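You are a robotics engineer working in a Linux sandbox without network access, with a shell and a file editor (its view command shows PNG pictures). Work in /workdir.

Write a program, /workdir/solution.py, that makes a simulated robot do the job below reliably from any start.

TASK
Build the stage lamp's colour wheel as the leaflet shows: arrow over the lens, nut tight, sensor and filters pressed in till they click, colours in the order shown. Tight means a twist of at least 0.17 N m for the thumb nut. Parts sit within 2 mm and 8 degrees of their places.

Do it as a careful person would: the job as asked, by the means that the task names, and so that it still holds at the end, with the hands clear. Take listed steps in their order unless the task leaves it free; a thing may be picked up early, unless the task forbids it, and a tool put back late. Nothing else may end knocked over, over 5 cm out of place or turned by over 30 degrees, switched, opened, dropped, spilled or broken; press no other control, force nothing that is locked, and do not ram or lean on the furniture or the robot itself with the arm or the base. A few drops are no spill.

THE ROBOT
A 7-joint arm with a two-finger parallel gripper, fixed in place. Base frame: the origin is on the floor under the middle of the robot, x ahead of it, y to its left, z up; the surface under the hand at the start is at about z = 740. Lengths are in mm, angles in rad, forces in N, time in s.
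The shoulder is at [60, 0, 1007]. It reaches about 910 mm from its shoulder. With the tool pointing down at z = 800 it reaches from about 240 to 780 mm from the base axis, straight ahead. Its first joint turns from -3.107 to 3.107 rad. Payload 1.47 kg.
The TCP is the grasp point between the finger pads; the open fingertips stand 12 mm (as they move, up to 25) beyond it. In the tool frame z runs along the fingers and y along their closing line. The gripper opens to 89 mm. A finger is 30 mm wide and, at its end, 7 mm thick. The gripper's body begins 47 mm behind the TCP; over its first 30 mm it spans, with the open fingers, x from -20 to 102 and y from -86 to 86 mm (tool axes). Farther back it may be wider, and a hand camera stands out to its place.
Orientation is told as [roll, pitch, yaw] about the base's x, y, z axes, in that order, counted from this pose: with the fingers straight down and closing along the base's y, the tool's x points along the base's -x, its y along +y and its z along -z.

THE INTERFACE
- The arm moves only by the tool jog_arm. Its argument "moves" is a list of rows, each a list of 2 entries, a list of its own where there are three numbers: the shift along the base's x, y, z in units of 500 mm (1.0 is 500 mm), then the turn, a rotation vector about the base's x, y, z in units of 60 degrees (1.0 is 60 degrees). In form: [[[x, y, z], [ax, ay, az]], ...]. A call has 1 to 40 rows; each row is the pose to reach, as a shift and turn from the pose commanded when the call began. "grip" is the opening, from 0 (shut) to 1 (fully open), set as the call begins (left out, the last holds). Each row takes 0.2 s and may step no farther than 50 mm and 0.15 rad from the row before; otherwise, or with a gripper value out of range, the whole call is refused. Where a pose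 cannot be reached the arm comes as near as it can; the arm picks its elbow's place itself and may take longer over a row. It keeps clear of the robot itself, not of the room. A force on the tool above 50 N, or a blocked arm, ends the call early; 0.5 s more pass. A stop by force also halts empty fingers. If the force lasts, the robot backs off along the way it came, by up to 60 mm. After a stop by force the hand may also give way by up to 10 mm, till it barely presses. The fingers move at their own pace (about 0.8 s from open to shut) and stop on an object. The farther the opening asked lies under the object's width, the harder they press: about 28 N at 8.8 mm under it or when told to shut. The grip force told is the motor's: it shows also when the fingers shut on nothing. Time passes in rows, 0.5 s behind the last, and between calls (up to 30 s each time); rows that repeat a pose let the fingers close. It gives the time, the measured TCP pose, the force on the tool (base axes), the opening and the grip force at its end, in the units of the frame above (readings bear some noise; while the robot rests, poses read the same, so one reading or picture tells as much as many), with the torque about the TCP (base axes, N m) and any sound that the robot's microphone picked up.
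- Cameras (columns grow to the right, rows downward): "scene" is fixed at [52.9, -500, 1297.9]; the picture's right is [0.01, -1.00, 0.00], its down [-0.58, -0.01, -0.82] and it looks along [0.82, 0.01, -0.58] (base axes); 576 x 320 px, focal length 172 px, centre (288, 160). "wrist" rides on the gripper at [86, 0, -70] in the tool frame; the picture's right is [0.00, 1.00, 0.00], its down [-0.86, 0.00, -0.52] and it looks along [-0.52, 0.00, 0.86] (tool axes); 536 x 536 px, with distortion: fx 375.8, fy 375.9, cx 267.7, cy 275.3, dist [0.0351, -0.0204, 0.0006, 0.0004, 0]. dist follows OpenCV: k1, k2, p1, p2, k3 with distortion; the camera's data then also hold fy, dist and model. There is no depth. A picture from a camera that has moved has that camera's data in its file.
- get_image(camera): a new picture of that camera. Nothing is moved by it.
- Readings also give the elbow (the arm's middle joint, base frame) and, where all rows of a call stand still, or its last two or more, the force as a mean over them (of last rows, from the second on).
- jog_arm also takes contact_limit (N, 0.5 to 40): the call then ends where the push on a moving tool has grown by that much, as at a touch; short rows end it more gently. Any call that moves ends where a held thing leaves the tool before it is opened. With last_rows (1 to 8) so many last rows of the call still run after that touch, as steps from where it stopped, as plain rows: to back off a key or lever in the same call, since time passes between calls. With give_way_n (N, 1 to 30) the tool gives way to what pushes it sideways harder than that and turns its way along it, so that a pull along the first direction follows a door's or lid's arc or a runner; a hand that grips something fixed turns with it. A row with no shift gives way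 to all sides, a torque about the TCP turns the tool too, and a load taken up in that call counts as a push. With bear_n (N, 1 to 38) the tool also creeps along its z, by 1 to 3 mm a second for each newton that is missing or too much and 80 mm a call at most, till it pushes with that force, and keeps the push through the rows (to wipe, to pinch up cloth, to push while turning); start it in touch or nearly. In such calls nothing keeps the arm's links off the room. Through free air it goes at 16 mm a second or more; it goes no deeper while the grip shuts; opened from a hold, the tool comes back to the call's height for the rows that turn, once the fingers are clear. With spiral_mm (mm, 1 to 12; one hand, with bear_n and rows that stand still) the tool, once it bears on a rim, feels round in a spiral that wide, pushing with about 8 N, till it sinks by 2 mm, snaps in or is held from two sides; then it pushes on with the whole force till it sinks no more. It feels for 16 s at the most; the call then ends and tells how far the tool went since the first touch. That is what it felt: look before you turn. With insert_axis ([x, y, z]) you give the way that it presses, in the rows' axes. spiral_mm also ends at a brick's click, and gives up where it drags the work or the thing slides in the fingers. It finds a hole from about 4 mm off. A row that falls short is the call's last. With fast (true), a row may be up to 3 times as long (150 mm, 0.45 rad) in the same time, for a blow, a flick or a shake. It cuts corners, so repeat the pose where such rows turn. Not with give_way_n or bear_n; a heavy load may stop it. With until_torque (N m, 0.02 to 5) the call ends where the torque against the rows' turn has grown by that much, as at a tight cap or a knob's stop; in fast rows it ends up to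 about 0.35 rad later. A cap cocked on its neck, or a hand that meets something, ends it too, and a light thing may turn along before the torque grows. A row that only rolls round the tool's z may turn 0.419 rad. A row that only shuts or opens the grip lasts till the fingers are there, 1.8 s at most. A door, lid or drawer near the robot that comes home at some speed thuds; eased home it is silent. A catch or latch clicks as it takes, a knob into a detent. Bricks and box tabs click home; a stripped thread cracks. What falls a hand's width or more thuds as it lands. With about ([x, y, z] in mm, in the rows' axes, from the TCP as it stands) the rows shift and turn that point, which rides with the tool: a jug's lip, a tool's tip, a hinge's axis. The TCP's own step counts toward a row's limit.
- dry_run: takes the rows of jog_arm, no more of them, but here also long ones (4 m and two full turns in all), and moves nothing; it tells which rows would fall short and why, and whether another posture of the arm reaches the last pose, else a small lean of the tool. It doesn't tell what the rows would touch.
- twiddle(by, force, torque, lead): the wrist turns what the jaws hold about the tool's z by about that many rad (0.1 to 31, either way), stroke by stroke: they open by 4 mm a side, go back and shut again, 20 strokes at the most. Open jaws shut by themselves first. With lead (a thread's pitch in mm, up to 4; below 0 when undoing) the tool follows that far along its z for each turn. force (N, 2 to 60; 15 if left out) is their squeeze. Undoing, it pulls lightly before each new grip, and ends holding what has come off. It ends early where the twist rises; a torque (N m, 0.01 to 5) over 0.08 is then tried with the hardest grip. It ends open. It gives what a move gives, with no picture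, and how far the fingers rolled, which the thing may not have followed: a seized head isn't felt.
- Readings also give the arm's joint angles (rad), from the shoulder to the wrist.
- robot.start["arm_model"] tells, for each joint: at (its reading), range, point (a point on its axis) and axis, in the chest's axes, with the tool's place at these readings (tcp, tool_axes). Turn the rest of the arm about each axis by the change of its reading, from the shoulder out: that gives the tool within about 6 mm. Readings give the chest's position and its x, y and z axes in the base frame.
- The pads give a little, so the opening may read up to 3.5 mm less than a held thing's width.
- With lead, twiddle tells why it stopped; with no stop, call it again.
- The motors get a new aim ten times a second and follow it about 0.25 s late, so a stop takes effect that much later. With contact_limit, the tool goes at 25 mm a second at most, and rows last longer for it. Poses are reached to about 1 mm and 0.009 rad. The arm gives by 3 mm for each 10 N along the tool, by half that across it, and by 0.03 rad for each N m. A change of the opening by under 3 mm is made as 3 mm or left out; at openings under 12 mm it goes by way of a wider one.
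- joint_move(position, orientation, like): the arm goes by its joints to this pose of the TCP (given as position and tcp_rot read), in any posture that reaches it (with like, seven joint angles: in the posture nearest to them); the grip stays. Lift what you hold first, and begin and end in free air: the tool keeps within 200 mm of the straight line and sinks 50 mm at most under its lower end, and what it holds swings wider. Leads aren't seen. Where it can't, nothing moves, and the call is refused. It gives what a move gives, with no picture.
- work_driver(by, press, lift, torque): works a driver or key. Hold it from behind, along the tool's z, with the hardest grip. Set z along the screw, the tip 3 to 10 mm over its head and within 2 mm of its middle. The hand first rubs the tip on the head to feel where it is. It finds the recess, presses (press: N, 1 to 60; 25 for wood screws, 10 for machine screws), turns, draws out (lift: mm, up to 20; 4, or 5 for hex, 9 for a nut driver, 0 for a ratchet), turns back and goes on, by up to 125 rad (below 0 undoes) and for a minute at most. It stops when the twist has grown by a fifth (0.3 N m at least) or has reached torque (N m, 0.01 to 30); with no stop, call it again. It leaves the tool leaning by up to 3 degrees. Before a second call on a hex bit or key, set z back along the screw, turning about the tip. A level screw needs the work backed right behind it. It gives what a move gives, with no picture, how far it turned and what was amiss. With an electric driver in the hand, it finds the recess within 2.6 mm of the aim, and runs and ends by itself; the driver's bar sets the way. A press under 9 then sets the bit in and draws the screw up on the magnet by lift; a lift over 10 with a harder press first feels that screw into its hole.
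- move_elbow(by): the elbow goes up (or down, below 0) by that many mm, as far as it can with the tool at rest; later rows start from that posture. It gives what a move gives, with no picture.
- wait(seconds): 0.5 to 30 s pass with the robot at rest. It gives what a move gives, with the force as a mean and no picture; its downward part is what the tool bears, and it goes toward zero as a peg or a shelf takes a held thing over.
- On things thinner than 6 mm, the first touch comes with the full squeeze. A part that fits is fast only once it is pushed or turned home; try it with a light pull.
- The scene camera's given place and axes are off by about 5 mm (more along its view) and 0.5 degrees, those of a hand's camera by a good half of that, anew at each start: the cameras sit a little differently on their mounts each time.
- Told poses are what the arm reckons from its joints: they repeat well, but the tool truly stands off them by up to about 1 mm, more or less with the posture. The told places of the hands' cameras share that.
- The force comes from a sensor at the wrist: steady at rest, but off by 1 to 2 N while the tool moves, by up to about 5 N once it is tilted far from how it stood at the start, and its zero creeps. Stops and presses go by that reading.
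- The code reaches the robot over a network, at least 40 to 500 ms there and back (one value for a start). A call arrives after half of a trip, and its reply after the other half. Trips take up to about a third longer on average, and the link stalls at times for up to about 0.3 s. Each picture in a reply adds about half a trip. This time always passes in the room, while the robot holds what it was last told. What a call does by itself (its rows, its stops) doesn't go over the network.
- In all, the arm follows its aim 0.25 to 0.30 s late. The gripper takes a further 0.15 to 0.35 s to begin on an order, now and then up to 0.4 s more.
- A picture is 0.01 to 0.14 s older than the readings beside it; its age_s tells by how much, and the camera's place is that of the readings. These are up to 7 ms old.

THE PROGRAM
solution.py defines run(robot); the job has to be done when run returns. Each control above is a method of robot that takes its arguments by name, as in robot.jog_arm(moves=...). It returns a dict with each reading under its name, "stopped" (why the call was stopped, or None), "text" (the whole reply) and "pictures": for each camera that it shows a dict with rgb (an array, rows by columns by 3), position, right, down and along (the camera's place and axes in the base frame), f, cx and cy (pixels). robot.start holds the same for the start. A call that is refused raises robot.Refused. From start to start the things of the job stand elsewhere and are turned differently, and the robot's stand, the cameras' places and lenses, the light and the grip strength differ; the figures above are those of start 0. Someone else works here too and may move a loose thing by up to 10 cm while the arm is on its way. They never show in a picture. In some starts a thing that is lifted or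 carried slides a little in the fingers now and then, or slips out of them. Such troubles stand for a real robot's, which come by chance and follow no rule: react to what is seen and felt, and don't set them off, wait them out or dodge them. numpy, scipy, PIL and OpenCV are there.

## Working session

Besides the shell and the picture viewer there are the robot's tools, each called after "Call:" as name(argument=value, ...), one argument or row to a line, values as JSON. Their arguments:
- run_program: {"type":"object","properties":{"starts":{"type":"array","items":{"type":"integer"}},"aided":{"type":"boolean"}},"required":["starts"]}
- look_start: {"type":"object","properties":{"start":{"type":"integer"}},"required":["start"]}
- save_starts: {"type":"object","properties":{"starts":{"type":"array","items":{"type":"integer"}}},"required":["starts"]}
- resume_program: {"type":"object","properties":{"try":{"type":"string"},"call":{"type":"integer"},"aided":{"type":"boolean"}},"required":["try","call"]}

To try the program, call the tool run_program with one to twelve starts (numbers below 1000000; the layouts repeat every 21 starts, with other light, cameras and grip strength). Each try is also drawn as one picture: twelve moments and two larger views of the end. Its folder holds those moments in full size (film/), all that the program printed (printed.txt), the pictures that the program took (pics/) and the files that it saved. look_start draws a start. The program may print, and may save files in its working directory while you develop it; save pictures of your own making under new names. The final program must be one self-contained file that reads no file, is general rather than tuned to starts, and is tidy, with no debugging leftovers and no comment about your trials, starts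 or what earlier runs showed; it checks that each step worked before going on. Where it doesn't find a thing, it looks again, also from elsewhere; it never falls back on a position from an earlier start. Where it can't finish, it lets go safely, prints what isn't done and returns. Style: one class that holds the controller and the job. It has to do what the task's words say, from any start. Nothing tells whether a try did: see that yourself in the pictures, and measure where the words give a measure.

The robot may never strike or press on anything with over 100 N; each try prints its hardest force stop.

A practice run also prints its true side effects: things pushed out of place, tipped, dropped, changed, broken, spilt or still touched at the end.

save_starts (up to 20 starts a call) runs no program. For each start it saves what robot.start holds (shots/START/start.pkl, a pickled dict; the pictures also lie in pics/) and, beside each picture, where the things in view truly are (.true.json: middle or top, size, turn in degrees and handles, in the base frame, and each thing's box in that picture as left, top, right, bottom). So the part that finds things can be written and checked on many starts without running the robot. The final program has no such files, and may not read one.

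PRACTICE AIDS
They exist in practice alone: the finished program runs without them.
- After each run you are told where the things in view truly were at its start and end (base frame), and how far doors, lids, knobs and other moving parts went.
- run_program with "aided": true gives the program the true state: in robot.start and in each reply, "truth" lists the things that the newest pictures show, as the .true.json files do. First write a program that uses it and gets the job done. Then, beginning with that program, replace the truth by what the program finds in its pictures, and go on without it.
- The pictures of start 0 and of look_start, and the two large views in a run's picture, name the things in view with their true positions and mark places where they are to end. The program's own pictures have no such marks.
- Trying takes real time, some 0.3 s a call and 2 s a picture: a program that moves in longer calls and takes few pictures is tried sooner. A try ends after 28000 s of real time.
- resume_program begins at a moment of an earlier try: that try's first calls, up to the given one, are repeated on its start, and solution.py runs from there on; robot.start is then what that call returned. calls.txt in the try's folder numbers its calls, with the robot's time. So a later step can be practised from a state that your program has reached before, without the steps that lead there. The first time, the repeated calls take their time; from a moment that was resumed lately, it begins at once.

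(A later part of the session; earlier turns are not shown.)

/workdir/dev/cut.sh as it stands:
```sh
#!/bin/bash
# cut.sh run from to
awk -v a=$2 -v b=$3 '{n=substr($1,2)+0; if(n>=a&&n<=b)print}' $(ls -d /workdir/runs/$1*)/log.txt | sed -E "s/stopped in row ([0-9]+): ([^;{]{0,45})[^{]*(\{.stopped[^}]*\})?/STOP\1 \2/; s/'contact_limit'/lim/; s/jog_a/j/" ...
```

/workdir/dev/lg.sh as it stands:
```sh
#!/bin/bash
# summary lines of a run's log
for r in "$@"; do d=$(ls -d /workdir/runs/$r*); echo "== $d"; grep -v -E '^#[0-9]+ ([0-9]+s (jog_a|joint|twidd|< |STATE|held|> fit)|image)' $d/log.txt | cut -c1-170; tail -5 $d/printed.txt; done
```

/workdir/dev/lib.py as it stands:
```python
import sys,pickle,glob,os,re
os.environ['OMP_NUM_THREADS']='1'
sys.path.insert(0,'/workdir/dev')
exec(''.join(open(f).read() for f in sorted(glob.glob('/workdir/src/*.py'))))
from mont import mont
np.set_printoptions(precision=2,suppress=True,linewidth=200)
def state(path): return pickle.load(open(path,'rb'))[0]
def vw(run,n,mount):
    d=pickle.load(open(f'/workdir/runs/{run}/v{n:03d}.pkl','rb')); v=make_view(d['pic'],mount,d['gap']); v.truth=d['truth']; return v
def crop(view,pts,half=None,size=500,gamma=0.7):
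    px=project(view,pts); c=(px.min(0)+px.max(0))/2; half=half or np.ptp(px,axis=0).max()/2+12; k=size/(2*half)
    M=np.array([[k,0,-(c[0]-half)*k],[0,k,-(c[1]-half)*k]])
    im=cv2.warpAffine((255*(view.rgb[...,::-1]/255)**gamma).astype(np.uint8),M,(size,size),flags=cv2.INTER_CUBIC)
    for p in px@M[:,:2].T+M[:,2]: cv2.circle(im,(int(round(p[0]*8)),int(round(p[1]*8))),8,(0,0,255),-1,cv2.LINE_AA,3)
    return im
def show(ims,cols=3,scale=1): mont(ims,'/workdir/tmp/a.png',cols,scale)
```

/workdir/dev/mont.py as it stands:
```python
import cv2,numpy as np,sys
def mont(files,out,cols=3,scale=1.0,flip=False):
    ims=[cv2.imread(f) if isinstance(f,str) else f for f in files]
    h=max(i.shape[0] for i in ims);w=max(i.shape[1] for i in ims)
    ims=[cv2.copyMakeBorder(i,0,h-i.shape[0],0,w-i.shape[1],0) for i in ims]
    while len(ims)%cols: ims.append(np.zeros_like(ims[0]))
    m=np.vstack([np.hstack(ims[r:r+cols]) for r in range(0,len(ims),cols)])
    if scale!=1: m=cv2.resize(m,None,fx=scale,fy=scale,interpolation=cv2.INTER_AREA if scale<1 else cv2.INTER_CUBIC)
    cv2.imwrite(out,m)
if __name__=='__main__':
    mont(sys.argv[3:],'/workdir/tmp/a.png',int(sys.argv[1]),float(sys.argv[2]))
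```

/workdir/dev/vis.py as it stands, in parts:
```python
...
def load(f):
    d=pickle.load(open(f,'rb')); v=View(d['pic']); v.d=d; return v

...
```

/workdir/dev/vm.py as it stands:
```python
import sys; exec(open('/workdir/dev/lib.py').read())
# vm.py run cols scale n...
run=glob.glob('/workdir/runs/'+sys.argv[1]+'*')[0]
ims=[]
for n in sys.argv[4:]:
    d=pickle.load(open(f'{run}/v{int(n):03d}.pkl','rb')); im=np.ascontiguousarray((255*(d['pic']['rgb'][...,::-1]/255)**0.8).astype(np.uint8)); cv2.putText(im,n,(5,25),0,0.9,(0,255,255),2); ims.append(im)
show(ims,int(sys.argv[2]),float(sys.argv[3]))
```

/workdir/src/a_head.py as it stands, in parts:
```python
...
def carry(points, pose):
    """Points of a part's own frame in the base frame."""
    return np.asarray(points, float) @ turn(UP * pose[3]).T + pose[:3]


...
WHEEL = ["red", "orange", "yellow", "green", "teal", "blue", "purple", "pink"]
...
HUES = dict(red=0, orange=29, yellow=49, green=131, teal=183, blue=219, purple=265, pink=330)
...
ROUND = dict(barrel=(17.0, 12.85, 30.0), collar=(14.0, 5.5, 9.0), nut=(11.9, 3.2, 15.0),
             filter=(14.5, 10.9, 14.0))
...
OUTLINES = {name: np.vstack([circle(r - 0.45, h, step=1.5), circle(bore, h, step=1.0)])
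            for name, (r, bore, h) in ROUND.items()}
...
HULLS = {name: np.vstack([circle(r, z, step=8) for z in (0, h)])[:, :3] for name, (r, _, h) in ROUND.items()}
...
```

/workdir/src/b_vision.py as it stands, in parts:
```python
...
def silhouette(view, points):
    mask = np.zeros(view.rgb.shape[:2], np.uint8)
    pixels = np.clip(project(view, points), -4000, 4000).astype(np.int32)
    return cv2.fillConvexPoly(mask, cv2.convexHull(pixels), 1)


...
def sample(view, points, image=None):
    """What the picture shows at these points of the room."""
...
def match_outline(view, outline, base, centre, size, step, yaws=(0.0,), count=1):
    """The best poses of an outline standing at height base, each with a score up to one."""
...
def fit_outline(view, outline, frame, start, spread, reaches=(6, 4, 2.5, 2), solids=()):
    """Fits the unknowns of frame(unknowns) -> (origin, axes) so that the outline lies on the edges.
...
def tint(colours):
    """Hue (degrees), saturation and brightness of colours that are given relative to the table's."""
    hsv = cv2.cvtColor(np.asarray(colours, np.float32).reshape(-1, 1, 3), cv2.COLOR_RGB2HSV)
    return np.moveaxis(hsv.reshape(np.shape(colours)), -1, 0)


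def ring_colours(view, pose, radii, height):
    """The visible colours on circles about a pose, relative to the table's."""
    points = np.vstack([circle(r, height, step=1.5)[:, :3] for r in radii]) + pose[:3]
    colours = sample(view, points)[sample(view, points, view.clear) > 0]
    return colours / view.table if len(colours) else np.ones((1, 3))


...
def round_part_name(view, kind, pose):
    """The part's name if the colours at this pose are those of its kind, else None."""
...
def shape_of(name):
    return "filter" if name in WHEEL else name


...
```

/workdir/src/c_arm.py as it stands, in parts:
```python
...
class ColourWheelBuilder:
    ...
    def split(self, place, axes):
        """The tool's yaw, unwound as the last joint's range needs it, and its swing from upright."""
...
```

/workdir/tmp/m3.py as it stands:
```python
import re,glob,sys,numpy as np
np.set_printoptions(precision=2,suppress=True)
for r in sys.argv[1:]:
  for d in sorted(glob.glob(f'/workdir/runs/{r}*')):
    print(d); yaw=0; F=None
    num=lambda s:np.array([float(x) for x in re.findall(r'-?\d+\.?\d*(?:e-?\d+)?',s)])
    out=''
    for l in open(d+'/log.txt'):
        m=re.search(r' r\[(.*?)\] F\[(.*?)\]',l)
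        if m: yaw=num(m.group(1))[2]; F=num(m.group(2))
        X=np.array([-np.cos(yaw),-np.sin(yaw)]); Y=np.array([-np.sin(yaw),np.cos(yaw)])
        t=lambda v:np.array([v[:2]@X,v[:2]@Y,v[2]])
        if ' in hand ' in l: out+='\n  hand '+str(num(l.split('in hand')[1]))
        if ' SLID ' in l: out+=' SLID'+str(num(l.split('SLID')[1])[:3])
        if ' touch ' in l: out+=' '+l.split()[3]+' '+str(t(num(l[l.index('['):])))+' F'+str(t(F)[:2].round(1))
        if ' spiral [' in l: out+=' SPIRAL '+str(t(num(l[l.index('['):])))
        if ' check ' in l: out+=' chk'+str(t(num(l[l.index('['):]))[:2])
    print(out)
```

```bash
cd /workdir; dev/lg.sh 017_start5 | head -20; dev/cut.sh 017_start5 24 38 190; echo; dev/lg.sh 017_start11 | head -40; dev/cut.sh 017_start11 86 96 190
```

```text
== /workdir/runs/017_start5
#22 73s locate barrel [662.    79.13 739.68  -0.  ] 0.9463087248322147
#27 81s MISHAP the barrel slipped out of the fingers
#27 81s > recover barrel
    self.search(name)
    ~~~~~~~~~~~^^^^^^
  File "solution.py", line 1143, in search
    raise RuntimeError(f"{name} lost")
RuntimeError: barrel lost
#24 76s j5 {lim: 5} p[662.2, 78.8, 783.5] r[-0.002, 0.002, -2.967] F[-0.1, -0.2, -0.4] gap 50.7/0.0 q[-0.3  0.7  0.5  1.6 -0.4  0.9  0.2]   
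#25 78s j1 {'grip': 0.27} p[662.2, 78.8, 783.8] r[-0.002, 0.002, -2.967] F[-0.1, -0.2, 0.0] gap 33.7/22.0 q[-0.3  0.7  0.5  1.6 -0.4  0.9  0.2]   
#25 78s held [-0.23 -0.   44.12]
#26 79s j1  p[661.5, 79.2, 803.7] r[-0.002, 0.002, -2.967] F[0.0, -0.6, -0.9] gap 33.7/21.8 q[-0.3  0.7  0.5  1.6 -0.4  0.9  0.2]   
#27 81s j6  p[450.3, 192.4, 896.2] r[-0.005, 0.01, 3.058] F[0.4, -0.7, -0.3] gap 24.8/0.0 q[-0.3 -0.   0.7  2.3  0.   0.9  0.5] STOP6 the held thing left the tool 
#27 81s MISHAP the barrel slipped out of the fingers
#27 81s > recover barrel
#28 83s j1 {'grip': 1.0} p[450.1, 192.5, 896.3] r[-0.005, 0.01, 3.058] F[0.1, -0.4, -0.3] gap 88.8/0.1 q[-0.3 -0.   0.7  2.3  0.   0.9  0.5]   
#29 86s j9 {'grip': 1.0} p[418.9, 176.7, 999.1] r[0.004, 0.599, -2.684] F[0.2, 0.1, -0.6] gap 88.8/0.0 q[ 0.1 -0.7  0.4  2.7  0.5  0.5 -0.4]   
#30 image
#31 90s joint  p[387.3, 404.3, 1074.8] r[-0.002, 0.6, -2.255] F[0.2, -0.2, -0.4] gap 88.8/0.1 q[ 0.9 -0.3  0.   2.3  0.   0.6 -0. ]   
#32 image
#33 92s j6 {'grip': 1.0} p[537.4, 206.8, 1075.1] r[-0.004, 0.602, -2.728] F[0.2, -0.2, -0.6] gap 88.8/0.2 q[ 0.6 -0.3 -0.2  2.3 -0.1  0.6  0. ]   
#34 image
#35 94s j6 {'grip': 1.0} p[579.4, -37.4, 1074.3] r[0.0, 0.599, 3.075] F[-0.4, -0.3, -0.3] gap 88.8/0.1 q[ 0.3 -0.3 -0.4  2.2 -0.2  0.6  0.1]   
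#36 image
#37 97s j6 {'grip': 1.0} p[503.3, -272.4, 1074.2] r[0.0, 0.597, 2.596] F[0.2, -0.3, -0.6] gap 88.8/0.0 q[ 0.  -0.3 -0.5  2.2 -0.3  0.6  0.2]   
#38 image

== /workdir/runs/017_start11
#21 54s > bring_near barrel
#23 76s locate barrel [787.98   6.6  740.16  -0.  ] 0.959731543624161
#28 84s MISHAP the fingers missed the barrel
#28 84s > recover barrel
#31 88s > bring_near barrel
#33 94s locate barrel [794.49 -47.52 740.16  -0.  ] 0.9731543624161074
#37 100s > set_down
#41 108s set down [ 0.88  0.43 -0.1 ]
#45 112s locate barrel [650.88 -39.41 740.16  -0.  ] 0.8993288590604027
#52 124s in hand [-0.69  0.21] 0.99
#52 124s base [541.15  70.64 740.16   0.12] 0.9187817258883249
#55 129s touch barrel [ 0.19 -0.36  6.7 ]
#56 131s touch barrel [ 0.19 -0.16  6.7 ]
#58 140s spiral [-0.91 -0.16 -0.2 ] None
#61 143s check barrel [-0.49  0.25  0.   -0.  ] 0.9664429530201343
#63 148s locate sensor [ 692.23 -129.96  740.16    2.16] 0.9880952380952381
#67 154s > set_down
#69 160s set down [ 0.08  0.37 -0.2 ]
#73 165s locate sensor [ 628.09 -159.37  740.16    2.87] 0.8928571428571429
#79 173s > set_down
#83 184s set down [-0.69 -0.09  2.08]
#87 189s locate sensor [ 528.37 -159.88  740.16   -0.33] 1.0
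#93 198s MISHAP the sensor slipped out of the fingers
#93 198s > recover sensor
    self.search(name)
    ~~~~~~~~~~~^^^^^^
  File "solution.py", line 1143, in search
    raise RuntimeError(f"{name} lost")
RuntimeError: sensor lost
#86 189s j5 {'grip': 0.39} p[528.6, -159.2, 867.1] r[-0.002, 0.004, 2.814] F[0.0, -0.2, 0.4] gap 34.0/0.1 q[-0.8  0.2  0.5  2.1 -0.1  0.8  0.1]   
#87 image
#87 189s locate sensor [ 528.37 -159.88  740.16   -0.33] 1.0
#88 190s j1  p[529.1, -159.3, 825.8] r[-0.001, 0.002, 2.815] F[-0.1, 0.1, 0.2] gap 34.0/0.1 q[-0.7  0.3  0.4  2.1 -0.2  0.7  0.1]   
#89 191s j1  p[527.9, -160.1, 825.0] r[-0.002, 0.002, 2.814] F[0.1, 0.2, 0.1] gap 34.0/0.0 q[-0.8  0.3  0.4  2.1 -0.2  0.7  0.1]   
#90 193s j7 {lim: 5} p[527.4, -159.8, 797.4] r[-0.002, 0.002, 2.814] F[0.0, 0.1, 0.5] gap 34.0/0.0 q[-0.8  0.4  0.4  2.1 -0.2  0.7  0.2]   
#91 195s j1 {'grip': 0.09} p[527.3, -159.9, 797.6] r[-0.002, 0.002, 2.814] F[-0.2, 0.1, 0.6] gap 18.0/24.7 q[-0.8  0.4  0.4  2.1 -0.2  0.7  0.2]   
#91 195s held [ 0.89 -0.   57.44]
#92 196s j1  p[527.4, -159.1, 817.4] r[-0.002, 0.002, 2.814] F[-0.2, 0.2, -0.1] gap 18.0/24.4 q[-0.8  0.3  0.5  2.1 -0.2  0.7  0.2]   
#93 198s j7  p[620.7, 80.3, 909.7] r[-0.002, -0.002, -3.014] F[0.2, -0.5, 0.1] gap 8.0/0.2 q[-0.4  0.4  0.7  1.7 -0.3  1.1  0.2] STOP7 the held thing left the tool 
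#93 198s MISHAP the sensor slipped out of the fingers
#93 198s > recover sensor
#94 200s j1 {'grip': 1.0} p[620.5, 80.5, 909.7] r[-0.003, 0.0, -3.014] F[0.1, -0.1, 0.1] gap 88.8/0.0 q[-0.4  0.4  0.7  1.7 -0.3  1.1  0.2]   
#95 202s j5 {'grip': 1.0} p[561.6, 71.7, 1000.4] r[0.0, 0.602, -3.0] F[0.7, -1.2, -1.1] gap 88.8/0.1 q[-0.5 -0.3  0.6  2.4  0.4  0.4 -0.3]   
#96 image
```

```bash
cd /workdir && python3 tmp/m3.py 017_start6 017_start7 017_start8 017_start9 017_start10 017_start12 | cut -c1-230
```

```text
/workdir/runs/017_start6

  hand [-1.04  0.1   0.96] barrel [-0.29  0.1   0.2 ] F[ 0.2 -0. ] chk[-0.2   0.53]
  hand [-1.39  0.23  0.56] SLID[-2.12  0.18  0.54] sensor [ 0.1  -0.43  9.88] F[0. 0.] sensor [ 0.11 -0.33  9.78] F[-0.2  0. ] SPIRAL [-1.96 -0.    0.68] chk[-1.13 -0.05]
  hand [-0.57  0.2   0.37] SLID[-0.52  0.26 -1.02] disc [-0.74 -0.24 15.32] F[-1.  -0.1] disc [-1.01 -0.36  0.82] F[-3.2  0.9] chk[-0.09 -1.13]
  hand [-1.52  0.15  0.98] SLID[-1.5   0.15 -0.05] collar [ 0.05 -0.38 -0.14] F[ 0.  -0.1] chk[1.59 0.  ]
  hand [-1.16  0.1   0.77] nut [ 0.86 -0.54  7.9 ] F[-0.1  0.1] nut [ 0.87 -0.23  7.2 ] F[-0.7 -0.2] SPIRAL [ 0.64 -0.5   5.4 ] chk[-0.87 -0.05]
  hand [-1.02  0.14  0.95] green [-0.32  0.27  1.  ] F[0.1 0.3] chk[-0.21  0.07]
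  hand [-0.78  0.14  0.73] yellow [-0.68 -0.32  1.1 ] F[ 0.2 -0.4] chk[0.44 0.16]
  hand [-1.02  0.11  0.86] orange [ 0.08 -0.14  0.8 ] F[ 0.3 -0.4] chk[ 0.78 -0.12]
  hand [-1.4   0.14  0.97] red [ 0.04 -0.09  1.2 ] F[ 0.5 -0.1] chk[-0.72 -0.05]
  hand [-0.61  0.34  0.79] pink [-0.58 -0.05  3.  ] F[-0.3 -0.7] pink [-0.3  -0.47  2.3 ] F[-0.8 -0.2] chk[-0.02  0.11]
  hand [-0.4   0.18  0.92] purple [ 0.3  -0.25  2.  ] F[-0.1 -0.4] chk[0.55 0.07]
  hand [-1.   -0.    0.95] blue [ 0.17 -0.59  1.1 ] F[ 0.4 -0.1] chk[0.01 0.19]
  hand [-1.04  0.2   0.93] teal [ 0.64 -0.56  1.1 ] F[ 0.7 -0.4] chk[ 0.53 -0.78]
/workdir/runs/017_start7

  hand [-1.05  0.49  0.97] barrel [ 0.31 -0.45  0.2 ] F[ 0.1 -0.1] chk[ 0.13 -0.43]
  hand [-1.36  0.36  0.94] sensor [0.   0.36 7.1 ] F[0.  0.2] sensor [0.1  0.46 1.3 ] F[ 0.1 -0. ] chk[0.03 0.27]
  hand [-0.61  0.18  0.46] SLID[-0.46  0.31 -0.86] disc [ 0.26 -0.05  0.86] F[0.1 0.1] chk[-0.02  0.02]
  hand [-0.9   0.36  0.98] collar [-0.05 -0.15 -0.2 ] F[0.1 0.1] chk[ 0.04 -0.38]
  hand [-1.09  0.32  0.81] nut [-0.18 -0.04  7.2 ] F[-0.2 -0.1] nut [-0.48  0.16  5.7 ] F[-0.8  0. ] chk[-0.56  0.24]
  hand [-0.85  0.44  0.92] green [-0.06 -0.07  1.  ] F[-0.1  0.2] chk[-0.24 -0.06]
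  hand [-0.55  0.44  0.92] yellow [-0.05  0.03  1.2 ] F[-0.2  0.4] chk[ 0.77 -0.11]
  hand [-0.68  0.46  0.94] orange [-0.39 -0.45  1.2 ] F[-0.4  0.1] chk[-0.48 -0.05]
  hand [-1.05  0.31  0.93] red [-0.15 -0.03  1.  ] F[-0.8 -0.1] chk[-0.66 -0.44]
  hand [-0.79  0.34  0.82] pink [ 0.16 -0.18  1.2 ] F[0.2 0.8] chk[-0.15  0.13]
  hand [-0.68  0.25  0.91] purple [ 0.1  -0.01  1.8 ] F[-0.4  0.4] chk[-0.15  0.05]
  hand [-0.6   0.4   0.97] blue [-0.4   0.36  2.3 ] F[-0.6 -0.9] chk[-0.21 -0.  ]
  hand [-1.24  0.35  0.96] teal [ 0.13 -0.18  1.  ] F[-0.5 -0.4] chk[-0.1  -0.01]
/workdir/runs/017_start8

  hand [-1.07 -0.02  1.  ] barrel [ 0.34 -0.13  3.1 ] F[1.4 0.2] barrel [0.3  0.06 0.  ] F[ 2.7 -2. ] chk[-0.71  0.34]
  hand [-1.94 -0.13  0.63] SLID[-2.44 -0.33  1.09] sensor [-0.64 -0.31  0.07] F[-0.4  0.2] chk[-0.42  0.01]
  hand [-0.16  0.08  0.8 ] disc [-0.4  -0.34 14.9 ] F[-0.6 -0. ] disc [-0.38 -0.05 14.8 ] F[-0.9  0.1] SPIRAL [-0.52  0.09 -0.2 ] chk[0.57 0.33]
  hand [-0.59  0.05  0.91] collar [ 0.65 -0.08 -0.3 ] F[ 0.1 -0.4] chk[0.65 0.71]
  hand [-0.82  0.05  0.79] nut [ 0.11 -0.66  6.1 ] F[-0.  -0.5] chk[-0.86  0.21]
  hand [-0.86 -0.    0.79] yellow [ 0.47 -0.41  1.3 ] F[ 0.7 -0.5] chk[-0.29  0.04]
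  hand [0.36 0.03 0.84] orange [0.37 0.35 1.3 ] F[0.3 0.1] chk[0.17 0.14]
  hand [-0.72 -0.01  0.88] red [-0.07 -0.42  2.6 ] F[-1.2 -0.8] red [-0.06 -0.19  1.1 ] F[-1.  -0.9] chk[-0.    0.01]
  hand [ 0.   -0.04  0.8 ] pink [-0.13 -0.32  1.1 ] F[ 0.3 -0.6] chk[-0.13 -0.18]
  hand [-0.95  0.02  0.89] purple [0.35 0.1  2.5 ] F[ 1.2 -0.3] chk[-0.35  0.28]
  hand [-0.75  0.07  0.82] blue [-0.04 -0.34  0.9 ] F[-0.5  0.2] chk[0.01 0.29]
  hand [-0.51 -0.02  0.86] teal [-0.06 -0.4   0.6 ] F[ 0.1 -0. ] chk[0.11 0.16]
/workdir/runs/017_start9

  hand [-1.58  0.14  0.99] SLID[-0.99  0.12 -0.8 ] barrel [-0.33  0.26  7.69] F[-0.  -0.5] barrel [-0.33  0.16  7.79] F[-0.1  0.1] SPIRAL [-0.63  0.27  0.49] chk[ 0.17 -0.09]
  hand [-1.98  0.25  0.69] SLID[-1.37  0.23  0.53] sensor [ 0.04 -0.64  8.33] F[-0.3 -0.3] sensor [-0.96 -0.49  1.13] F[-0.7 -0.2] chk[-0.49 -0.29]
  hand [-0.79  0.15  0.37] SLID[-0.66  0.09 -1.31] disc [-0.16  0.2  15.61] F[ 0.2 -0.2] disc [-0.4   0.02  1.31] F[-0.8 -0.8] chk[0.31 0.49]
  hand [-1.62  0.12  0.96] SLID[-0.59  0.13 -1.08] collar [-0.48 -0.4   0.89] F[-0.1 -0.4] chk[ 0.29 -0.76]
  hand [-1.46  0.14  0.78] nut [-0.02  0.07  7.6 ] F[-0.9 -0.7] nut [-0.72  0.08  6.  ] F[-0.7 -0.2] chk[-0.9  -0.08]
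  hand [-1.45  0.13  0.81] green [-0.12  0.07  0.9 ] F[-0.1  0.3] chk[-0.46 -0.06]
  hand [-1.33  0.1   0.9 ] yellow [ 0.4  -0.09  1.3 ] F[-0.1  0.1] chk[ 1.13 -0.58]
  hand [-1.23  0.1   0.68] orange [-0.03 -0.46  1.4 ] F[ 0.  -0.2] chk[ 0.1  -0.43]
  hand [-0.25  0.2   0.33] SLID[-0.48  0.15 -1.49] red [-0.4  -0.44  2.81] F[-0.1 -0.2] red [-0.4  -0.44  2.81] F[-0.8 -0.8] SPIRAL [-0.96 -0.6   2.81]
  hand [-0.01  0.    0.84] red [ 0.12 -0.11  2.61] F[-0.6 -0.9] red [ 0.05 -0.18  2.61] F[-0.4 -0.7] SPIRAL [-0.8  -0.07  2.71]
  hand [-0.03 -0.    0.82] red [-0.35 -0.3   4.61] F[ 0.1 -0.5] red [-0.14 -0.22  2.61] F[-0.  -0.8] SPIRAL [-0.56 -0.38  2.81]
  hand [-0.09  0.09  0.36] SLID[-0.37  0.08 -1.33] red [0.15 0.03 2.34] F[ 0.4 -0.6] chk[0.13 0.04]
  hand [-1.05  0.11  0.84] pink [-0.16  0.37  1.3 ] F[-0.4  0.8] chk[0.45 0.48]
  hand [-1.6   0.16  0.9 ] SLID[-0.03  0.21 -1.48] purple [-0.06  0.16  2.78] F[-0.1  0.7] purple [0.16 0.21 2.78] F[-0.8  0.1] SPIRAL [0.03 0.96 2.78]
  hand [-0.03 -0.01  0.92] purple [0.08 0.72 2.58] F[-0.6 -0.6] purple [0.38 0.65 2.58] F[-0.7 -0.1] SPIRAL [0.02 0.94 2.68]
  hand [-0.06 -0.01  0.89] purple [0.06 0.52 2.58] F[-0.4 -0.5] purple [0.48 0.53 2.58] F[-0.5 -0.5] SPIRAL [-0.01  0.64  2.58]
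  hand [-1.44  0.21  0.92] purple [-0.43  0.28  2.1 ] F[-0.8 -0.1] chk[-0.45  0.52]
  hand [-1.24  0.11  0.94] blue [-0.17 -0.29  1.2 ] F[-0.1 -0.7] chk[-0.24  0.04]
  hand [-1.47  0.17  0.86] teal [ 0.27 -0.39  1.2 ] F[ 0.3 -0.3] chk[-0.19  0.13]
/workdir/runs/017_start10

  hand [-0.56 -0.09  1.  ] barrel [ 0.55 -0.54  0.1 ] F[-0.3  0.2] chk[ 0.04 -0.71]
  hand [-1.43 -0.23  0.9 ] sensor [ 0.45 -0.6   1.3 ] F[ 0.1 -0. ] chk[-0.29  0.03]
  hand [ 0.63 -0.15  0.65] disc [-0.15  0.98 15.  ] F[ 0.2 -0.8] disc [-0.06  1.04  0.2 ] F[ 0.  -0.4] chk[0.54 0.77]
  hand [-0.55  0.07  0.99] collar [ 0.83  0.46 -0.2 ] F[0.1 0.1] chk[0.62 0.71]
  hand [-0.17  0.07  0.78] nut [ 0.11 -0.42  7.8 ] F[ 0.1 -0.4] nut [ 0.46 -0.49  7.4 ] F[-0.  -0.4] SPIRAL [-0.17 -0.54  5.4 ] chk[ 0.16 -0.56]
  hand [-0.31  0.01  0.91] green [-0.13 -0.2   1.7 ] F[0.2 0.2] chk[ 0.38 -0.07]
  hand [-0.49  0.05  0.94] yellow [-0.06  0.02  1.4 ] F[0.6 0.1]
  hand [-0.22  0.08  0.95] orange [ 0.52 -0.24  1.2 ] F[-0.8 -0.1] chk[ 0.13 -0.21]
  hand [-0.51  0.08  0.84] red [-0.17  0.41  1.3 ] F[ 0.1 -0.3] chk[0.08 0.37]
  hand [-0.22  0.06  0.94] pink [0.13 0.13 1.2 ] F[-0.6 -0.1] chk[-0.1   0.22]
  hand [-0.5   0.05  0.9 ] purple [0.35 0.04 3.  ] F[-0.1 -0.3] purple [0.49 0.31 1.1 ] F[-0.  -0.1] chk[-0.08  0.09]
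  hand [-0.25  0.03  0.95] blue [ 0.14 -0.14  1.  ] F[-0.2 -0.6] chk[-0.14 -0.06]
  hand [0.21 0.06 0.89] teal [-0.3  -0.49  1.1 ] F[-0.8  0.4] chk[0.78 0.08]
/workdir/runs/017_start12

  hand [-1.19 -0.1   0.99] barrel [-0.34  0.11 -0.1 ] F[0.1 0.3] chk[-0.85 -0.07]
  hand [-0.79 -0.07  0.72] sensor [ 0.07 -0.15  1.1 ] F[-0.1  0.2] chk[-0.17 -0.49]
  hand [-0.44  0.04  0.76] disc [ 0.19 -0.16 -0.2 ] F[ 0.2 -0.2] chk[-0.31 -0.83]
  hand [0.   0.07 0.89] collar [ 0.42  0.74 -0.  ] F[0. 0.] chk[1.15 0.35]
  hand [-0.25  0.26  0.22] SLID[-0.73  0.01  2.94] nut [-0.15  0.29  8.56] F[-0.3 -0. ] nut [-0.05  0.32  8.66] F[0.  0.2] SPIRAL [-1.1   0.58  5.76] chk[-0.82 -0.14]
  hand [-0.46  0.13  0.93] green [-0.19  0.2   1.1 ] F[0.  0.5] chk[0.27 0.31]
  hand [-0.27  0.05  0.88] yellow [-0.05  0.15  2.9 ] F[-0.1 -0.2] yellow [-0.    0.34  1.  ] F[-0.1 -0.4] chk[ 0.24 -0.38]
  hand [-0.44  0.    0.85] orange [ 0.09 -0.38  1.  ] F[-0.2  0.9] chk[0.05 0.41]
  hand [-0.18  0.07  0.9 ] red [-0.11  0.41  1.7 ] F[-0.2 -0. ] chk[-0.11  0.04]
  hand [-0.57  0.11  0.92] pink [ 0.12 -0.37  1.1 ] F[ 0.1 -0.1] chk[ 0.18 -0.54]
  hand [-0.42  0.06  0.94] purple [0.05 0.36 1.1 ] F[-0.1  0.1] chk[0.31 0.  ]
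  hand [-0.73  0.1   0.87] blue [-0.04  0.71  1.  ] F[ 0.4 -0.5] chk[-0.09  0.09]
  hand [-0.59  0.    0.87] teal [ 0.82 -0.    1.2 ] F[-0.1  0.4] chk[0.11 0.13]
```

```bash
cd /workdir && python3 dev/vm.py 017_start5 2 0.9 30 34 && cp tmp/a.png tmp/b.png && python3 dev/vm.py 017_start11 2 0.9 96 100 && python3 - <<'E'
import cv2,numpy as np
a=cv2.imread('/workdir/tmp/b.png');b=cv2.imread('/workdir/tmp/a.png');cv2.imwrite('/workdir/tmp/a.png',np.vstack([a,b]))
import pickle
for r,n,k in (('017_start5',30,'barrel'),('017_start5',34,'barrel'),('017_start11',96,'sensor')):
    for x in pickle.load(open(f'/workdir/runs/{r}/v{n:03d}.pkl','rb'))['truth']:
        if k in x['name']: print(x)
E
dev/lg.sh 017_start6 | grep -A4 MISHAP | head -14; dev/lg.sh 017_start10 | grep -B3 -A3 MISHAP | head -30; dev/lg.sh 017_start8 | grep -B2 -A2 MISHAP | head -8
```

```text
{'name': 'lens barrel', 'centre': [558.0, 242.0, 757.0], 'size': [34.0, 34.0, 30.0], 'yaw': -123.0, 'tilt': 90, 'foot_top_z': [736.0, 778.0]}
{'name': 'lens barrel', 'centre': [558.0, 242.0, 757.0], 'size': [34.0, 34.0, 30.0], 'yaw': -123.0, 'tilt': 90, 'foot_top_z': [736.0, 778.0]}
{'name': 'wheel sensor', 'centre': [606.0, 38.0, 776.0], 'size': [14.0, 20.0, 54.0], 'yaw': 2.0, 'tilt': 0, 'foot_top_z': [749.0, 803.0]}
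#29 75s MISHAP the barrel slipped out of the fingers
#29 75s > recover barrel
#34 82s locate barrel [552.03  21.11 739.36   0.  ] 0.7986577181208053
#40 89s in hand [-1.04  0.1 ] 0.96
#40 89s base [590.14 157.37 739.36   1.47] 0.9838056680161943
--
#184 435s MISHAP the yellow is not where it was
#184 435s > recover yellow
#189 442s locate yellow [700.18 204.93 739.36   0.  ] 0.8015873015873016
#197 452s in hand [-0.78  0.14] 0.73
#197 452s base [590.53 156.45 794.56   1.46] 0.6501650165016502
#123 210s check collar [ 0.85 -0.42 -0.   -0.  ] 0.9222222222222223
#123 210s > bring_near nut
#125 215s locate nut [592.23 503.07 739.98   0.  ] 1.0
#131 223s MISHAP the nut slipped out of the fingers
#131 223s > recover nut
#134 226s > bring_near nut
#136 231s locate nut [591.21 502.15 739.98   0.  ] 1.0
--
#202 469s base [553.28 203.56 795.18   2.83] 0.9608433734939759
#205 473s touch yellow [-0.03 -0.05  1.4 ]
#215 487s press yellow 32.5 -2.8915801076062735 snap [-6.73 -3.42  0.  ] [-4.3  0.8 28.2]
#217 490s MISHAP the yellow did not click
#217 490s > recover yellow
#228 504s > bring_near yellow
#228 504s MISHAP the yellow cannot be reached
#228 504s > recover yellow
#231 512s > bring_near yellow
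#231 512s MISHAP the yellow cannot be reached
#231 512s > recover yellow
#234 515s > bring_near yellow
#234 515s MISHAP the yellow cannot be reached
#234 515s > recover yellow
#239 522s locate orange [407.63 379.33 739.98  -0.  ] 0.9603174603174603
#245 530s in hand [-0.22  0.08] 0.95
#156 424s check nut [-0.84 -0.28  0.   -0.  ] 0.9253731343283582
#156 424s > bring_near green
#158 427s MISHAP the green is not where it was
#158 427s > recover green
#161 431s > bring_near green
#163 435s MISHAP the green is not where it was
#163 435s > recover green
#166 438s > bring_near green
```

View /workdir/tmp/a.png

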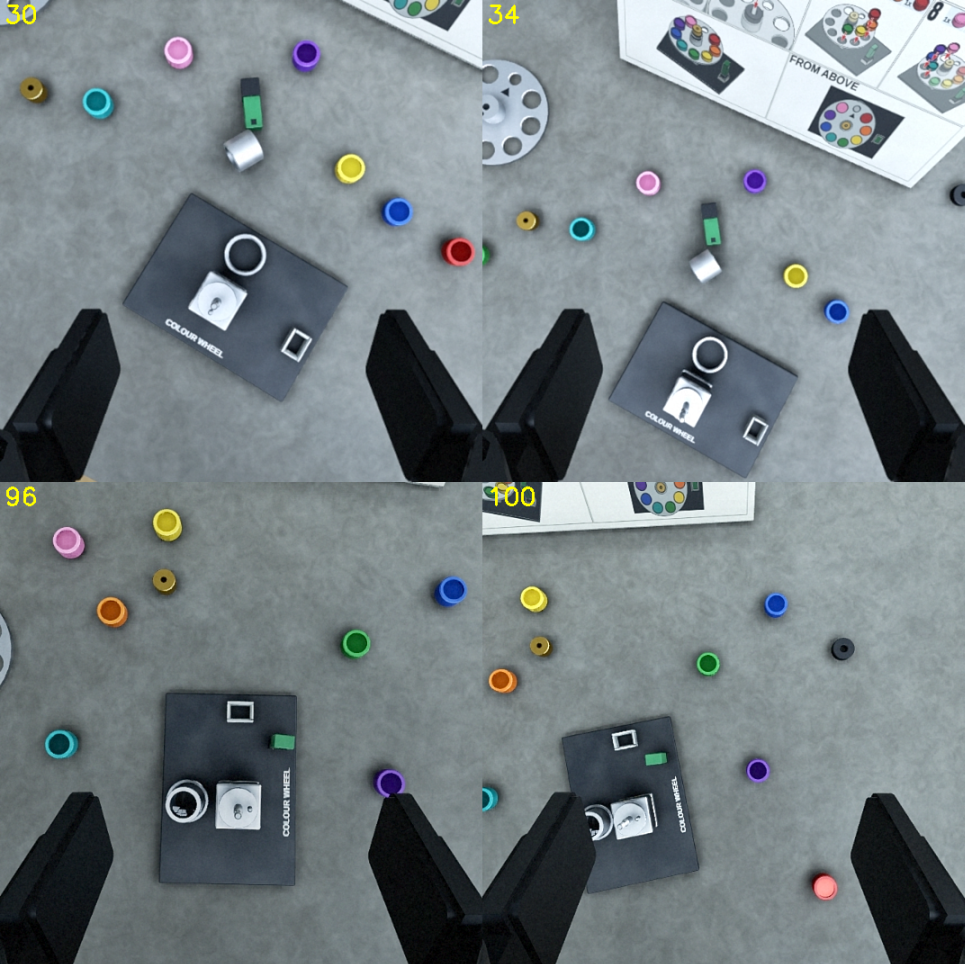

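```bash
cd /workdir && dev/cut.sh 017_start10 205 217 170; dev/lg.sh 017_start9 | grep -E 'red|hand' | sed -n 8,14p; cat > tmp/v.py <<'E'
exec(open('/workdir/dev/lib.py').read())
ims=[]
for r,n,name in (('017_start8',158,'green'),('017_start6',184,'yellow')):
    s=state(f'/workdir/runs/{r}/state_nut.pkl'); v=vw(r,n,s['mount']); p=s['parts'][name]
    print(r,p,v.table,[(round(sc,2),q[:2],round_part_name(v,'filter',q),tint(np.median(ring_colours(v,q,[12.7],14),axis=0))) for sc,q in match_outline(v,OUTLINES['filter'],s['table'],p,256,1.0,count=2)])
    ims.append(np.ascontiguousarray(v.rgb[:500,18:518,::-1])); ims.append(crop(v,carry(OUTLINES['filter'][::3,:3],p)))
show(ims,4,0.6)
E
python3 tmp/v.py
```

```text
#205 473s j8 {lim: 3} p[518.4, 242.1, 826.9] r[0.002, -0.005, -2.414] F[0.5, 0.3, 1.1] gap 28.8/25.0 q[ 0.3  0.4  0.2  2.  -0.1  0.8 -0.2] STOP8 the force on the tool cha
#205 473s touch yellow [-0.03 -0.05  1.4 ]
#206 474s j1 {'grip': 0.4} p[518.0, 241.4, 826.8] r[0.002, -0.005, -2.414] F[-0.1, 0.0, 0.9] gap 34.8/0.1 q[ 0.3  0.4  0.2  2.  -0.1  0.8 -0.2]   
#207 475s j1  p[518.0, 242.0, 841.3] r[0.002, -0.005, -2.414] F[0.6, -0.3, 0.9] gap 34.8/0.0 q[ 0.3  0.3  0.2  2.  -0.1  0.8 -0.2]   
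#208 476s j1 {'grip': 0.15} p[517.9, 241.6, 840.3] r[0.002, -0.005, -2.414] F[0.1, 0.0, 0.3] gap 13.9/0.1 q[ 0.3  0.3  0.2  2.  -0.1  0.8 -0.2]   
#209 477s j1  p[518.6, 242.7, 841.5] r[0.002, -0.005, -2.414] F[0.1, -0.2, 0.4] gap 13.9/0.1 q[ 0.3  0.3  0.2  2.  -0.1  0.8 -0.2]   
#210 479s j7 {lim: 3} p[518.5, 242.5, 835.2] r[0.002, -0.005, -2.414] F[0.0, -0.1, 1.2] gap 13.9/0.1 q[ 0.3  0.3  0.2  2.  -0.1  0.8 -0.2] STOP6 the force on the tool cha
#211 480s j5 {'bear_n': 6.5} p[518.8, 242.7, 835.1] r[0.004, 0.002, -2.414] F[0.6, 0.2, 6.4] gap 13.9/0.2 q[ 0.3  0.3  0.2  2.  -0.1  0.8 -0.2]   
#212 482s j5 {'bear_n': 13.0} p[519.3, 242.7, 834.8] r[0.004, 0.003, -2.414] F[-1.7, -0.5, 13.2] gap 13.9/0.1 q[ 0.3  0.3  0.2  2.  -0.1  0.8 -0.2]   
#213 484s j5 {'bear_n': 19.5} p[519.1, 242.7, 834.7] r[0.005, 0.009, -2.414] F[-1.9, -1.1, 18.7] gap 13.9/0.7 q[ 0.3  0.3  0.2  2.  -0.1  0.8 -0.2]   
#214 485s j5 {'bear_n': 26.0} p[518.9, 242.6, 834.5] r[0.009, 0.016, -2.414] F[-1.9, -0.9, 25.7] gap 14.4/0.9 q[ 0.3  0.3  0.2  2.  -0.1  0.8 -0.2]   
#215 487s j5 {'bear_n': 32.5} p[516.7, 244.4, 831.3] r[0.009, 0.014, -2.412] F[-4.3, 0.8, 28.2] gap 16.1/3.8 q[ 0.3  0.3  0.2  2.  -0.1  0.8 -0.2]  {'heard': 'snap'} 
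#215 487s press yellow 32.5 -2.8915801076062735 snap [-6.73 -3.42  0.  ] [-4.3  0.8 28.2]
#216 489s j3  p[519.5, 241.8, 834.1] r[0.002, -0.005, -2.415] F[0.4, -0.5, 1.9] gap 13.2/0.1 q[ 0.3  0.3  0.2  2.  -0.1  0.8 -0.2] STOP3 the held thing left the tool 
#217 490s j1  p[518.7, 243.1, 845.4] r[0.002, -0.007, -2.416] F[-0.2, -0.2, 0.5] gap 13.2/0.0 q[ 0.3  0.3  0.2  2.  -0.1  0.8 -0.2]   
#217 490s MISHAP the yellow did not click
#217 490s > recover yellow
#221 505s in hand [-1.23  0.1 ] 0.68
#239 530s locate red [565.16 -70.14 739.78  -0.  ] 0.9761904761904762
#246 540s in hand [-0.25  0.2 ] 0.33
#250 545s touch red [-0.59  0.01  2.81]
#251 546s touch red [-0.59  0.01  2.81]
#256 555s in hand [-0.01  0.  ] 0.84
#260 560s touch red [-0.    0.16  2.61]
017_start8 [623.3  538.77 740.18   0.  ] [82.68 92.85 95.42] [(np.float64(0.99), array([623.3 , 537.77]), None, array([131.91,   0.58,   1.67], dtype=float32)), (np.float64(0.3), array([634.3 , 542.77]), None, array([140.88,   0.06,   0.57], dtype=float32))]
017_start6 [415.27 175.98 739.36   0.  ] [135.23 151.65 160.3 ] [(np.float64(0.9), array([415.27, 175.98]), 'orange', array([37.08,  0.52,  1.89], dtype=float32)), (np.float64(0.88), array([338.27, 119.98]), 'blue', array([214.49,   0.45,   1.55], dtype=float32))]
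```

View /workdir/tmp/a.png

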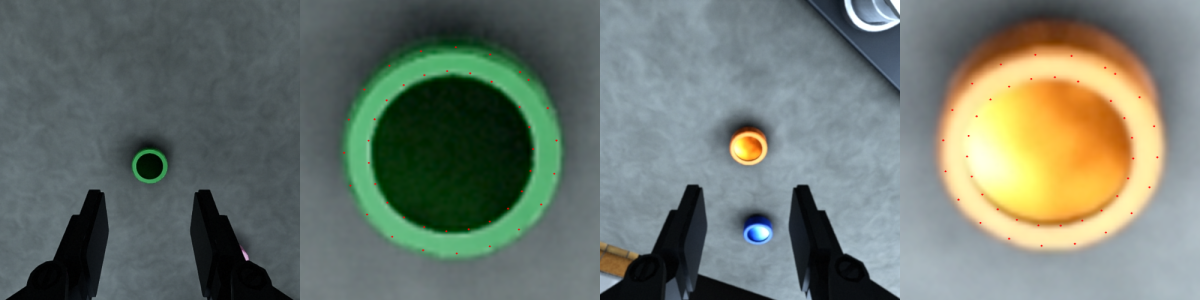

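```bash
cd /workdir && cat > tmp/col.py <<'E'
exec(open('/workdir/dev/lib.py').read())
NAMES={'lens barrel':'barrel','clamp collar':'collar','thumb nut':'nut'}
rows=[]
for d in sorted(glob.glob('/workdir/runs/01[467]*')):
    try: s=state(d+'/state_prep.pkl')
    except: continue
    r=os.path.basename(d)
    for f in sorted(glob.glob(d+'/v*.pkl')):
        n=int(f[-7:-4]); v=vw(r,n,s['mount'])
        for t in v.truth or []:
            name=NAMES.get(t['name'],t['name'].split()[0]); sh=shape_of(name)
            if sh not in ROUND or t['tilt']>5: continue
            rad,bore,h=ROUND[sh]; p=np.r_[t['centre'][:2],t['centre'][2]-h/2,0]
            if abs(p[2]-740)>2 and not (name in WHEEL and abs(p[2]-795)<1.5): continue
            if not sample(v,carry(OUTLINES[sh][:,:3],p),v.clear).all(): continue
            p,share,_=fit_outline(v,OUTLINES[sh],level_frame,p,[2,2,1e-3,1e-3],(3,2))
            if share<0.6: continue
            rim=ring_colours(v,p,[(rad+bore)/2],h); ins=ring_colours(v,p,[.3*bore,.5*bore],h)
            m=cv2.erode(silhouette(v,carry(HULLS[sh],p)),np.ones((3,3)))>0
            rows.append(dict(run=r,n=n,name=name,z=p[2],dist=np.linalg.norm(p[:3]-v.place),rim=np.median(rim,0),ins=np.median(ins,0),px=v.smooth[m][::3].astype(np.uint8),table=v.table))
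pickle.dump(rows,open('/workdir/tmp/col.pkl','wb')); print(len(rows))
E
time python3 tmp/col.py; cat > tmp/col2.py <<'E'
exec(open('/workdir/dev/lib.py').read())
rows=pickle.load(open('/workdir/tmp/col.pkl','rb'))
q=lambda a:np.percentile(a,[0,2,50,98,100])
def body(r):
    px=r['px'].astype(np.float32); h,s,b=tint(px/r['table'])
    ok=(px.max(1)<240)&(px.max(1)>50)&(s>0.15)
    if ok.sum()<5: ok=s>=0
    z=np.exp(1j*np.radians(h[ok])); m=z.mean(); d=np.angle(z/m)
    return np.degrees(np.angle(m)+np.median(d)),np.median(s[ok]),np.median(b[ok]),ok.mean()
for name in WHEEL+['nut','collar','barrel']:
    R=[r for r in rows if r['name']==name]; c=HUES.get(name,40)
    t=np.array([tint(r['rim']) for r in R]); i=np.array([tint(r['ins']) for r in R]); B=np.array([body(r) for r in R])
    w=lambda h:(h-c+180)%360-180+c
    print(name,len(R),'rim h',q(w(t[:,0])).round(),'s',q(t[:,1]),'b',q(t[:,2]),'in',q(i[:,2]))
    print('      body h',q(w(B[:,0])).round(),'s',q(B[:,1]),'b',q(B[:,2]),'ok',q(B[:,3]))
E
python3 tmp/col2.py
```

```text
1341
red 137 rim h [-6. -6. -2.  0.  1.] s [0.41 0.44 0.63 0.76 0.79] b [1.2  1.43 1.87 2.38 2.48] in [0.26 0.44 1.12 2.85 2.9 ]
      body h [-5. -4. -0.  1.  1.] s [0.43 0.47 0.85 0.96 0.97] b [0.58 0.72 1.16 2.43 2.71] ok [0.26 0.33 0.87 1.   1.  ]
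orange 157 rim h [21. 22. 27. 36. 41.] s [0.42 0.49 0.66 0.81 0.81] b [1.56 1.76 2.25 2.71 2.85] in [0.16 0.3  1.85 2.91 3.28]
      body h [13. 16. 22. 27. 34.] s [0.54 0.56 0.86 0.97 0.98] b [0.53 0.81 1.55 2.48 2.74] ok [0.17 0.24 0.83 1.   1.  ]
yellow 172 rim h [39. 42. 49. 51. 52.] s [0.32 0.39 0.58 0.73 0.76] b [1.56 1.66 2.2  2.76 2.89] in [0.18 0.35 1.74 2.94 3.35]
      body h [40. 44. 48. 50. 51.] s [0.41 0.46 0.82 0.92 0.96] b [0.7  0.88 1.47 2.5  2.89] ok [0.08 0.23 0.72 1.   1.  ]
green 162 rim h [128. 129. 132. 138. 140.] s [0.28 0.35 0.55 0.67 0.68] b [1.15 1.27 1.54 1.85 2.13] in [0.05 0.08 0.65 2.46 2.63]
      body h [128. 129. 131. 137. 138.] s [0.38 0.38 0.67 0.89 0.9 ] b [0.5  0.61 1.03 2.01 2.1 ] ok [0.35 0.39 0.76 1.   1.  ]
teal 87 rim h [176. 181. 184. 186. 186.] s [0.48 0.5  0.65 0.77 0.78] b [1.3  1.45 1.74 2.08 2.16] in [0.26 0.33 0.83 2.52 2.73]
      body h [179. 182. 185. 187. 187.] s [0.5  0.57 0.86 0.95 0.97] b [0.49 0.7  1.02 2.03 2.22] ok [0.48 0.49 0.94 1.   1.  ]
blue 149 rim h [207. 213. 221. 224. 396.] s [0.39 0.4  0.63 0.78 0.83] b [1.33 1.44 1.78 2.25 2.37] in [0.17 0.22 1.12 2.38 2.49]
      body h [214. 219. 225. 228. 387.] s [0.44 0.47 0.87 0.95 0.97] b [0.54 0.7  1.14 2.02 2.12] ok [0.04 0.3  0.88 1.   1.  ]
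purple 136 rim h [261. 261. 266. 275. 281.] s [0.29 0.34 0.57 0.69 0.7 ] b [1.24 1.26 1.72 2.1  2.16] in [0.16 0.2  0.98 2.53 2.65]
      body h [256. 257. 261. 283. 285.] s [0.32 0.34 0.75 0.91 0.94] b [0.63 0.66 1.1  2.14 2.28] ok [0.25 0.38 0.84 1.   1.  ]
pink 125 rim h [323. 324. 329. 336. 368.] s [0.15 0.22 0.29 0.36 0.38] b [1.63 1.82 2.29 2.74 2.84] in [0.38 0.5  1.62 2.71 2.77]
      body h [323. 323. 327. 331. 333.] s [0.28 0.29 0.48 0.58 0.67] b [0.62 0.84 1.6  2.36 2.54] ok [0.26 0.28 0.83 1.   1.  ]
nut 78 rim h [36. 37. 41. 47. 48.] s [0.27 0.27 0.71 0.76 0.78] b [0.99 0.99 1.46 2.53 2.69] in [0.01 0.02 0.14 0.68 0.74]
      body h [37. 38. 41. 44. 46.] s [0.28 0.3  0.69 0.75 0.76] b [0.54 0.69 1.34 2.48 2.63] ok [0.15 0.17 0.8  0.98 0.99]
collar 83 rim h [-140. -140. -136.  220.  220.] s [0.07 0.14 0.19 0.3  0.31] b [0.29 0.31 0.59 1.15 1.39] in [0.01 0.01 0.03 0.15 0.27]
      body h [-140. -140. -137.  220.  220.] s [0.16 0.16 0.18 0.3  0.31] b [0.3  0.31 0.56 0.9  0.95] ok [0.02 0.03 0.55 1.   1.  ]
barrel 55 rim h [-134. -126.    7.   25.  220.] s [0.02 0.02 0.07 0.14 0.15] b [1.39 1.39 1.96 2.57 2.65] in [0.05 0.05 0.29 1.22 1.3 ]
      body h [-137. -131.  214.  219.  219.] s [0.07 0.09 0.2  0.3  0.3 ] b [0.35 0.39 0.51 0.7  0.82] ok [0.01 0.01 0.03 1.   1.  ]
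real	0m13.074s
user	0m11.996s
sys	0m0.325s
```

```bash
cd /workdir && cat > tmp/e.py <<'E'
exec(open('/workdir/dev/lib.py').read())
for r in ('017_start6','017_start8','017_start12'):
    s=state(f'/workdir/runs/{r}/state_prep.pkl')
    print(r,[int(vw(r,int(f[-7:-4]),s['mount']).table[1]) for f in sorted(glob.glob(f'/workdir/runs/{r}/v*.pkl'))])
ims=[]
for d in sorted(glob.glob('/workdir/runs/01[467]*')):
    r=os.path.basename(d); s=state(d+'/state_prep.pkl'); mid,nrm,half=s['leaflet']
    side=np.array([nrm[1],-nrm[0],0]); up=np.r_[nrm*np.sin(0.5),np.cos(0.5)]
    best=None
    for f in sorted(glob.glob(d+'/v*.pkl'))[:4]:
        v=vw(r,int(f[-7:-4]),s['mount'])
        a,b=np.meshgrid(np.linspace(30,190,200),np.linspace(125,-5,160))
        P=np.r_[mid,740]+a[...,None]*side+b[...,None]*up
        c=sample(v,P,v.clear).mean()
        if best is None or c>best[0]: best=(c,sample(v,P,v.rgb)[...,::-1].copy())
    ims.append(best[1])
show(ims,7,0.9)
E
python3 tmp/e.py
```

```text
017_start6 [161, 174, 173, 180, 149, 163, 157, 162, 175, 181, 174, 158, 160, 153, 181, 171, 159, 171, 116, 138, 163, 166, 137, 139, 152, 150, 166, 156, 119, 123, 151, 160, 149, 109, 129, 151, 114, 119, 184, 151, 139, 161, 154, 159, 156, 183, 158, 148, 162, 158, 153, 147, 141, 147]
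017_start8 [104, 97, 111, 118, 100, 106, 95, 99, 117, 98, 104, 102, 114, 92, 98, 95, 99, 84, 91, 91, 101, 95, 93, 105, 98, 95, 92, 99, 86, 98, 97, 106, 100, 107, 109, 100, 94, 94, 95, 107, 110, 112, 107, 89, 81, 80, 107, 87, 94, 106, 82, 78, 107, 87, 90]
017_start12 [122, 137, 110, 112, 110, 102, 103, 115, 105, 106, 106, 119, 149, 117, 105, 102, 103, 94, 103, 111, 117, 95, 92, 117, 99, 104, 116, 100, 97, 113, 104, 107, 104, 101, 98, 123, 116, 107, 114, 85, 89, 121, 105, 107, 132, 105, 100, 96, 101, 100]
```

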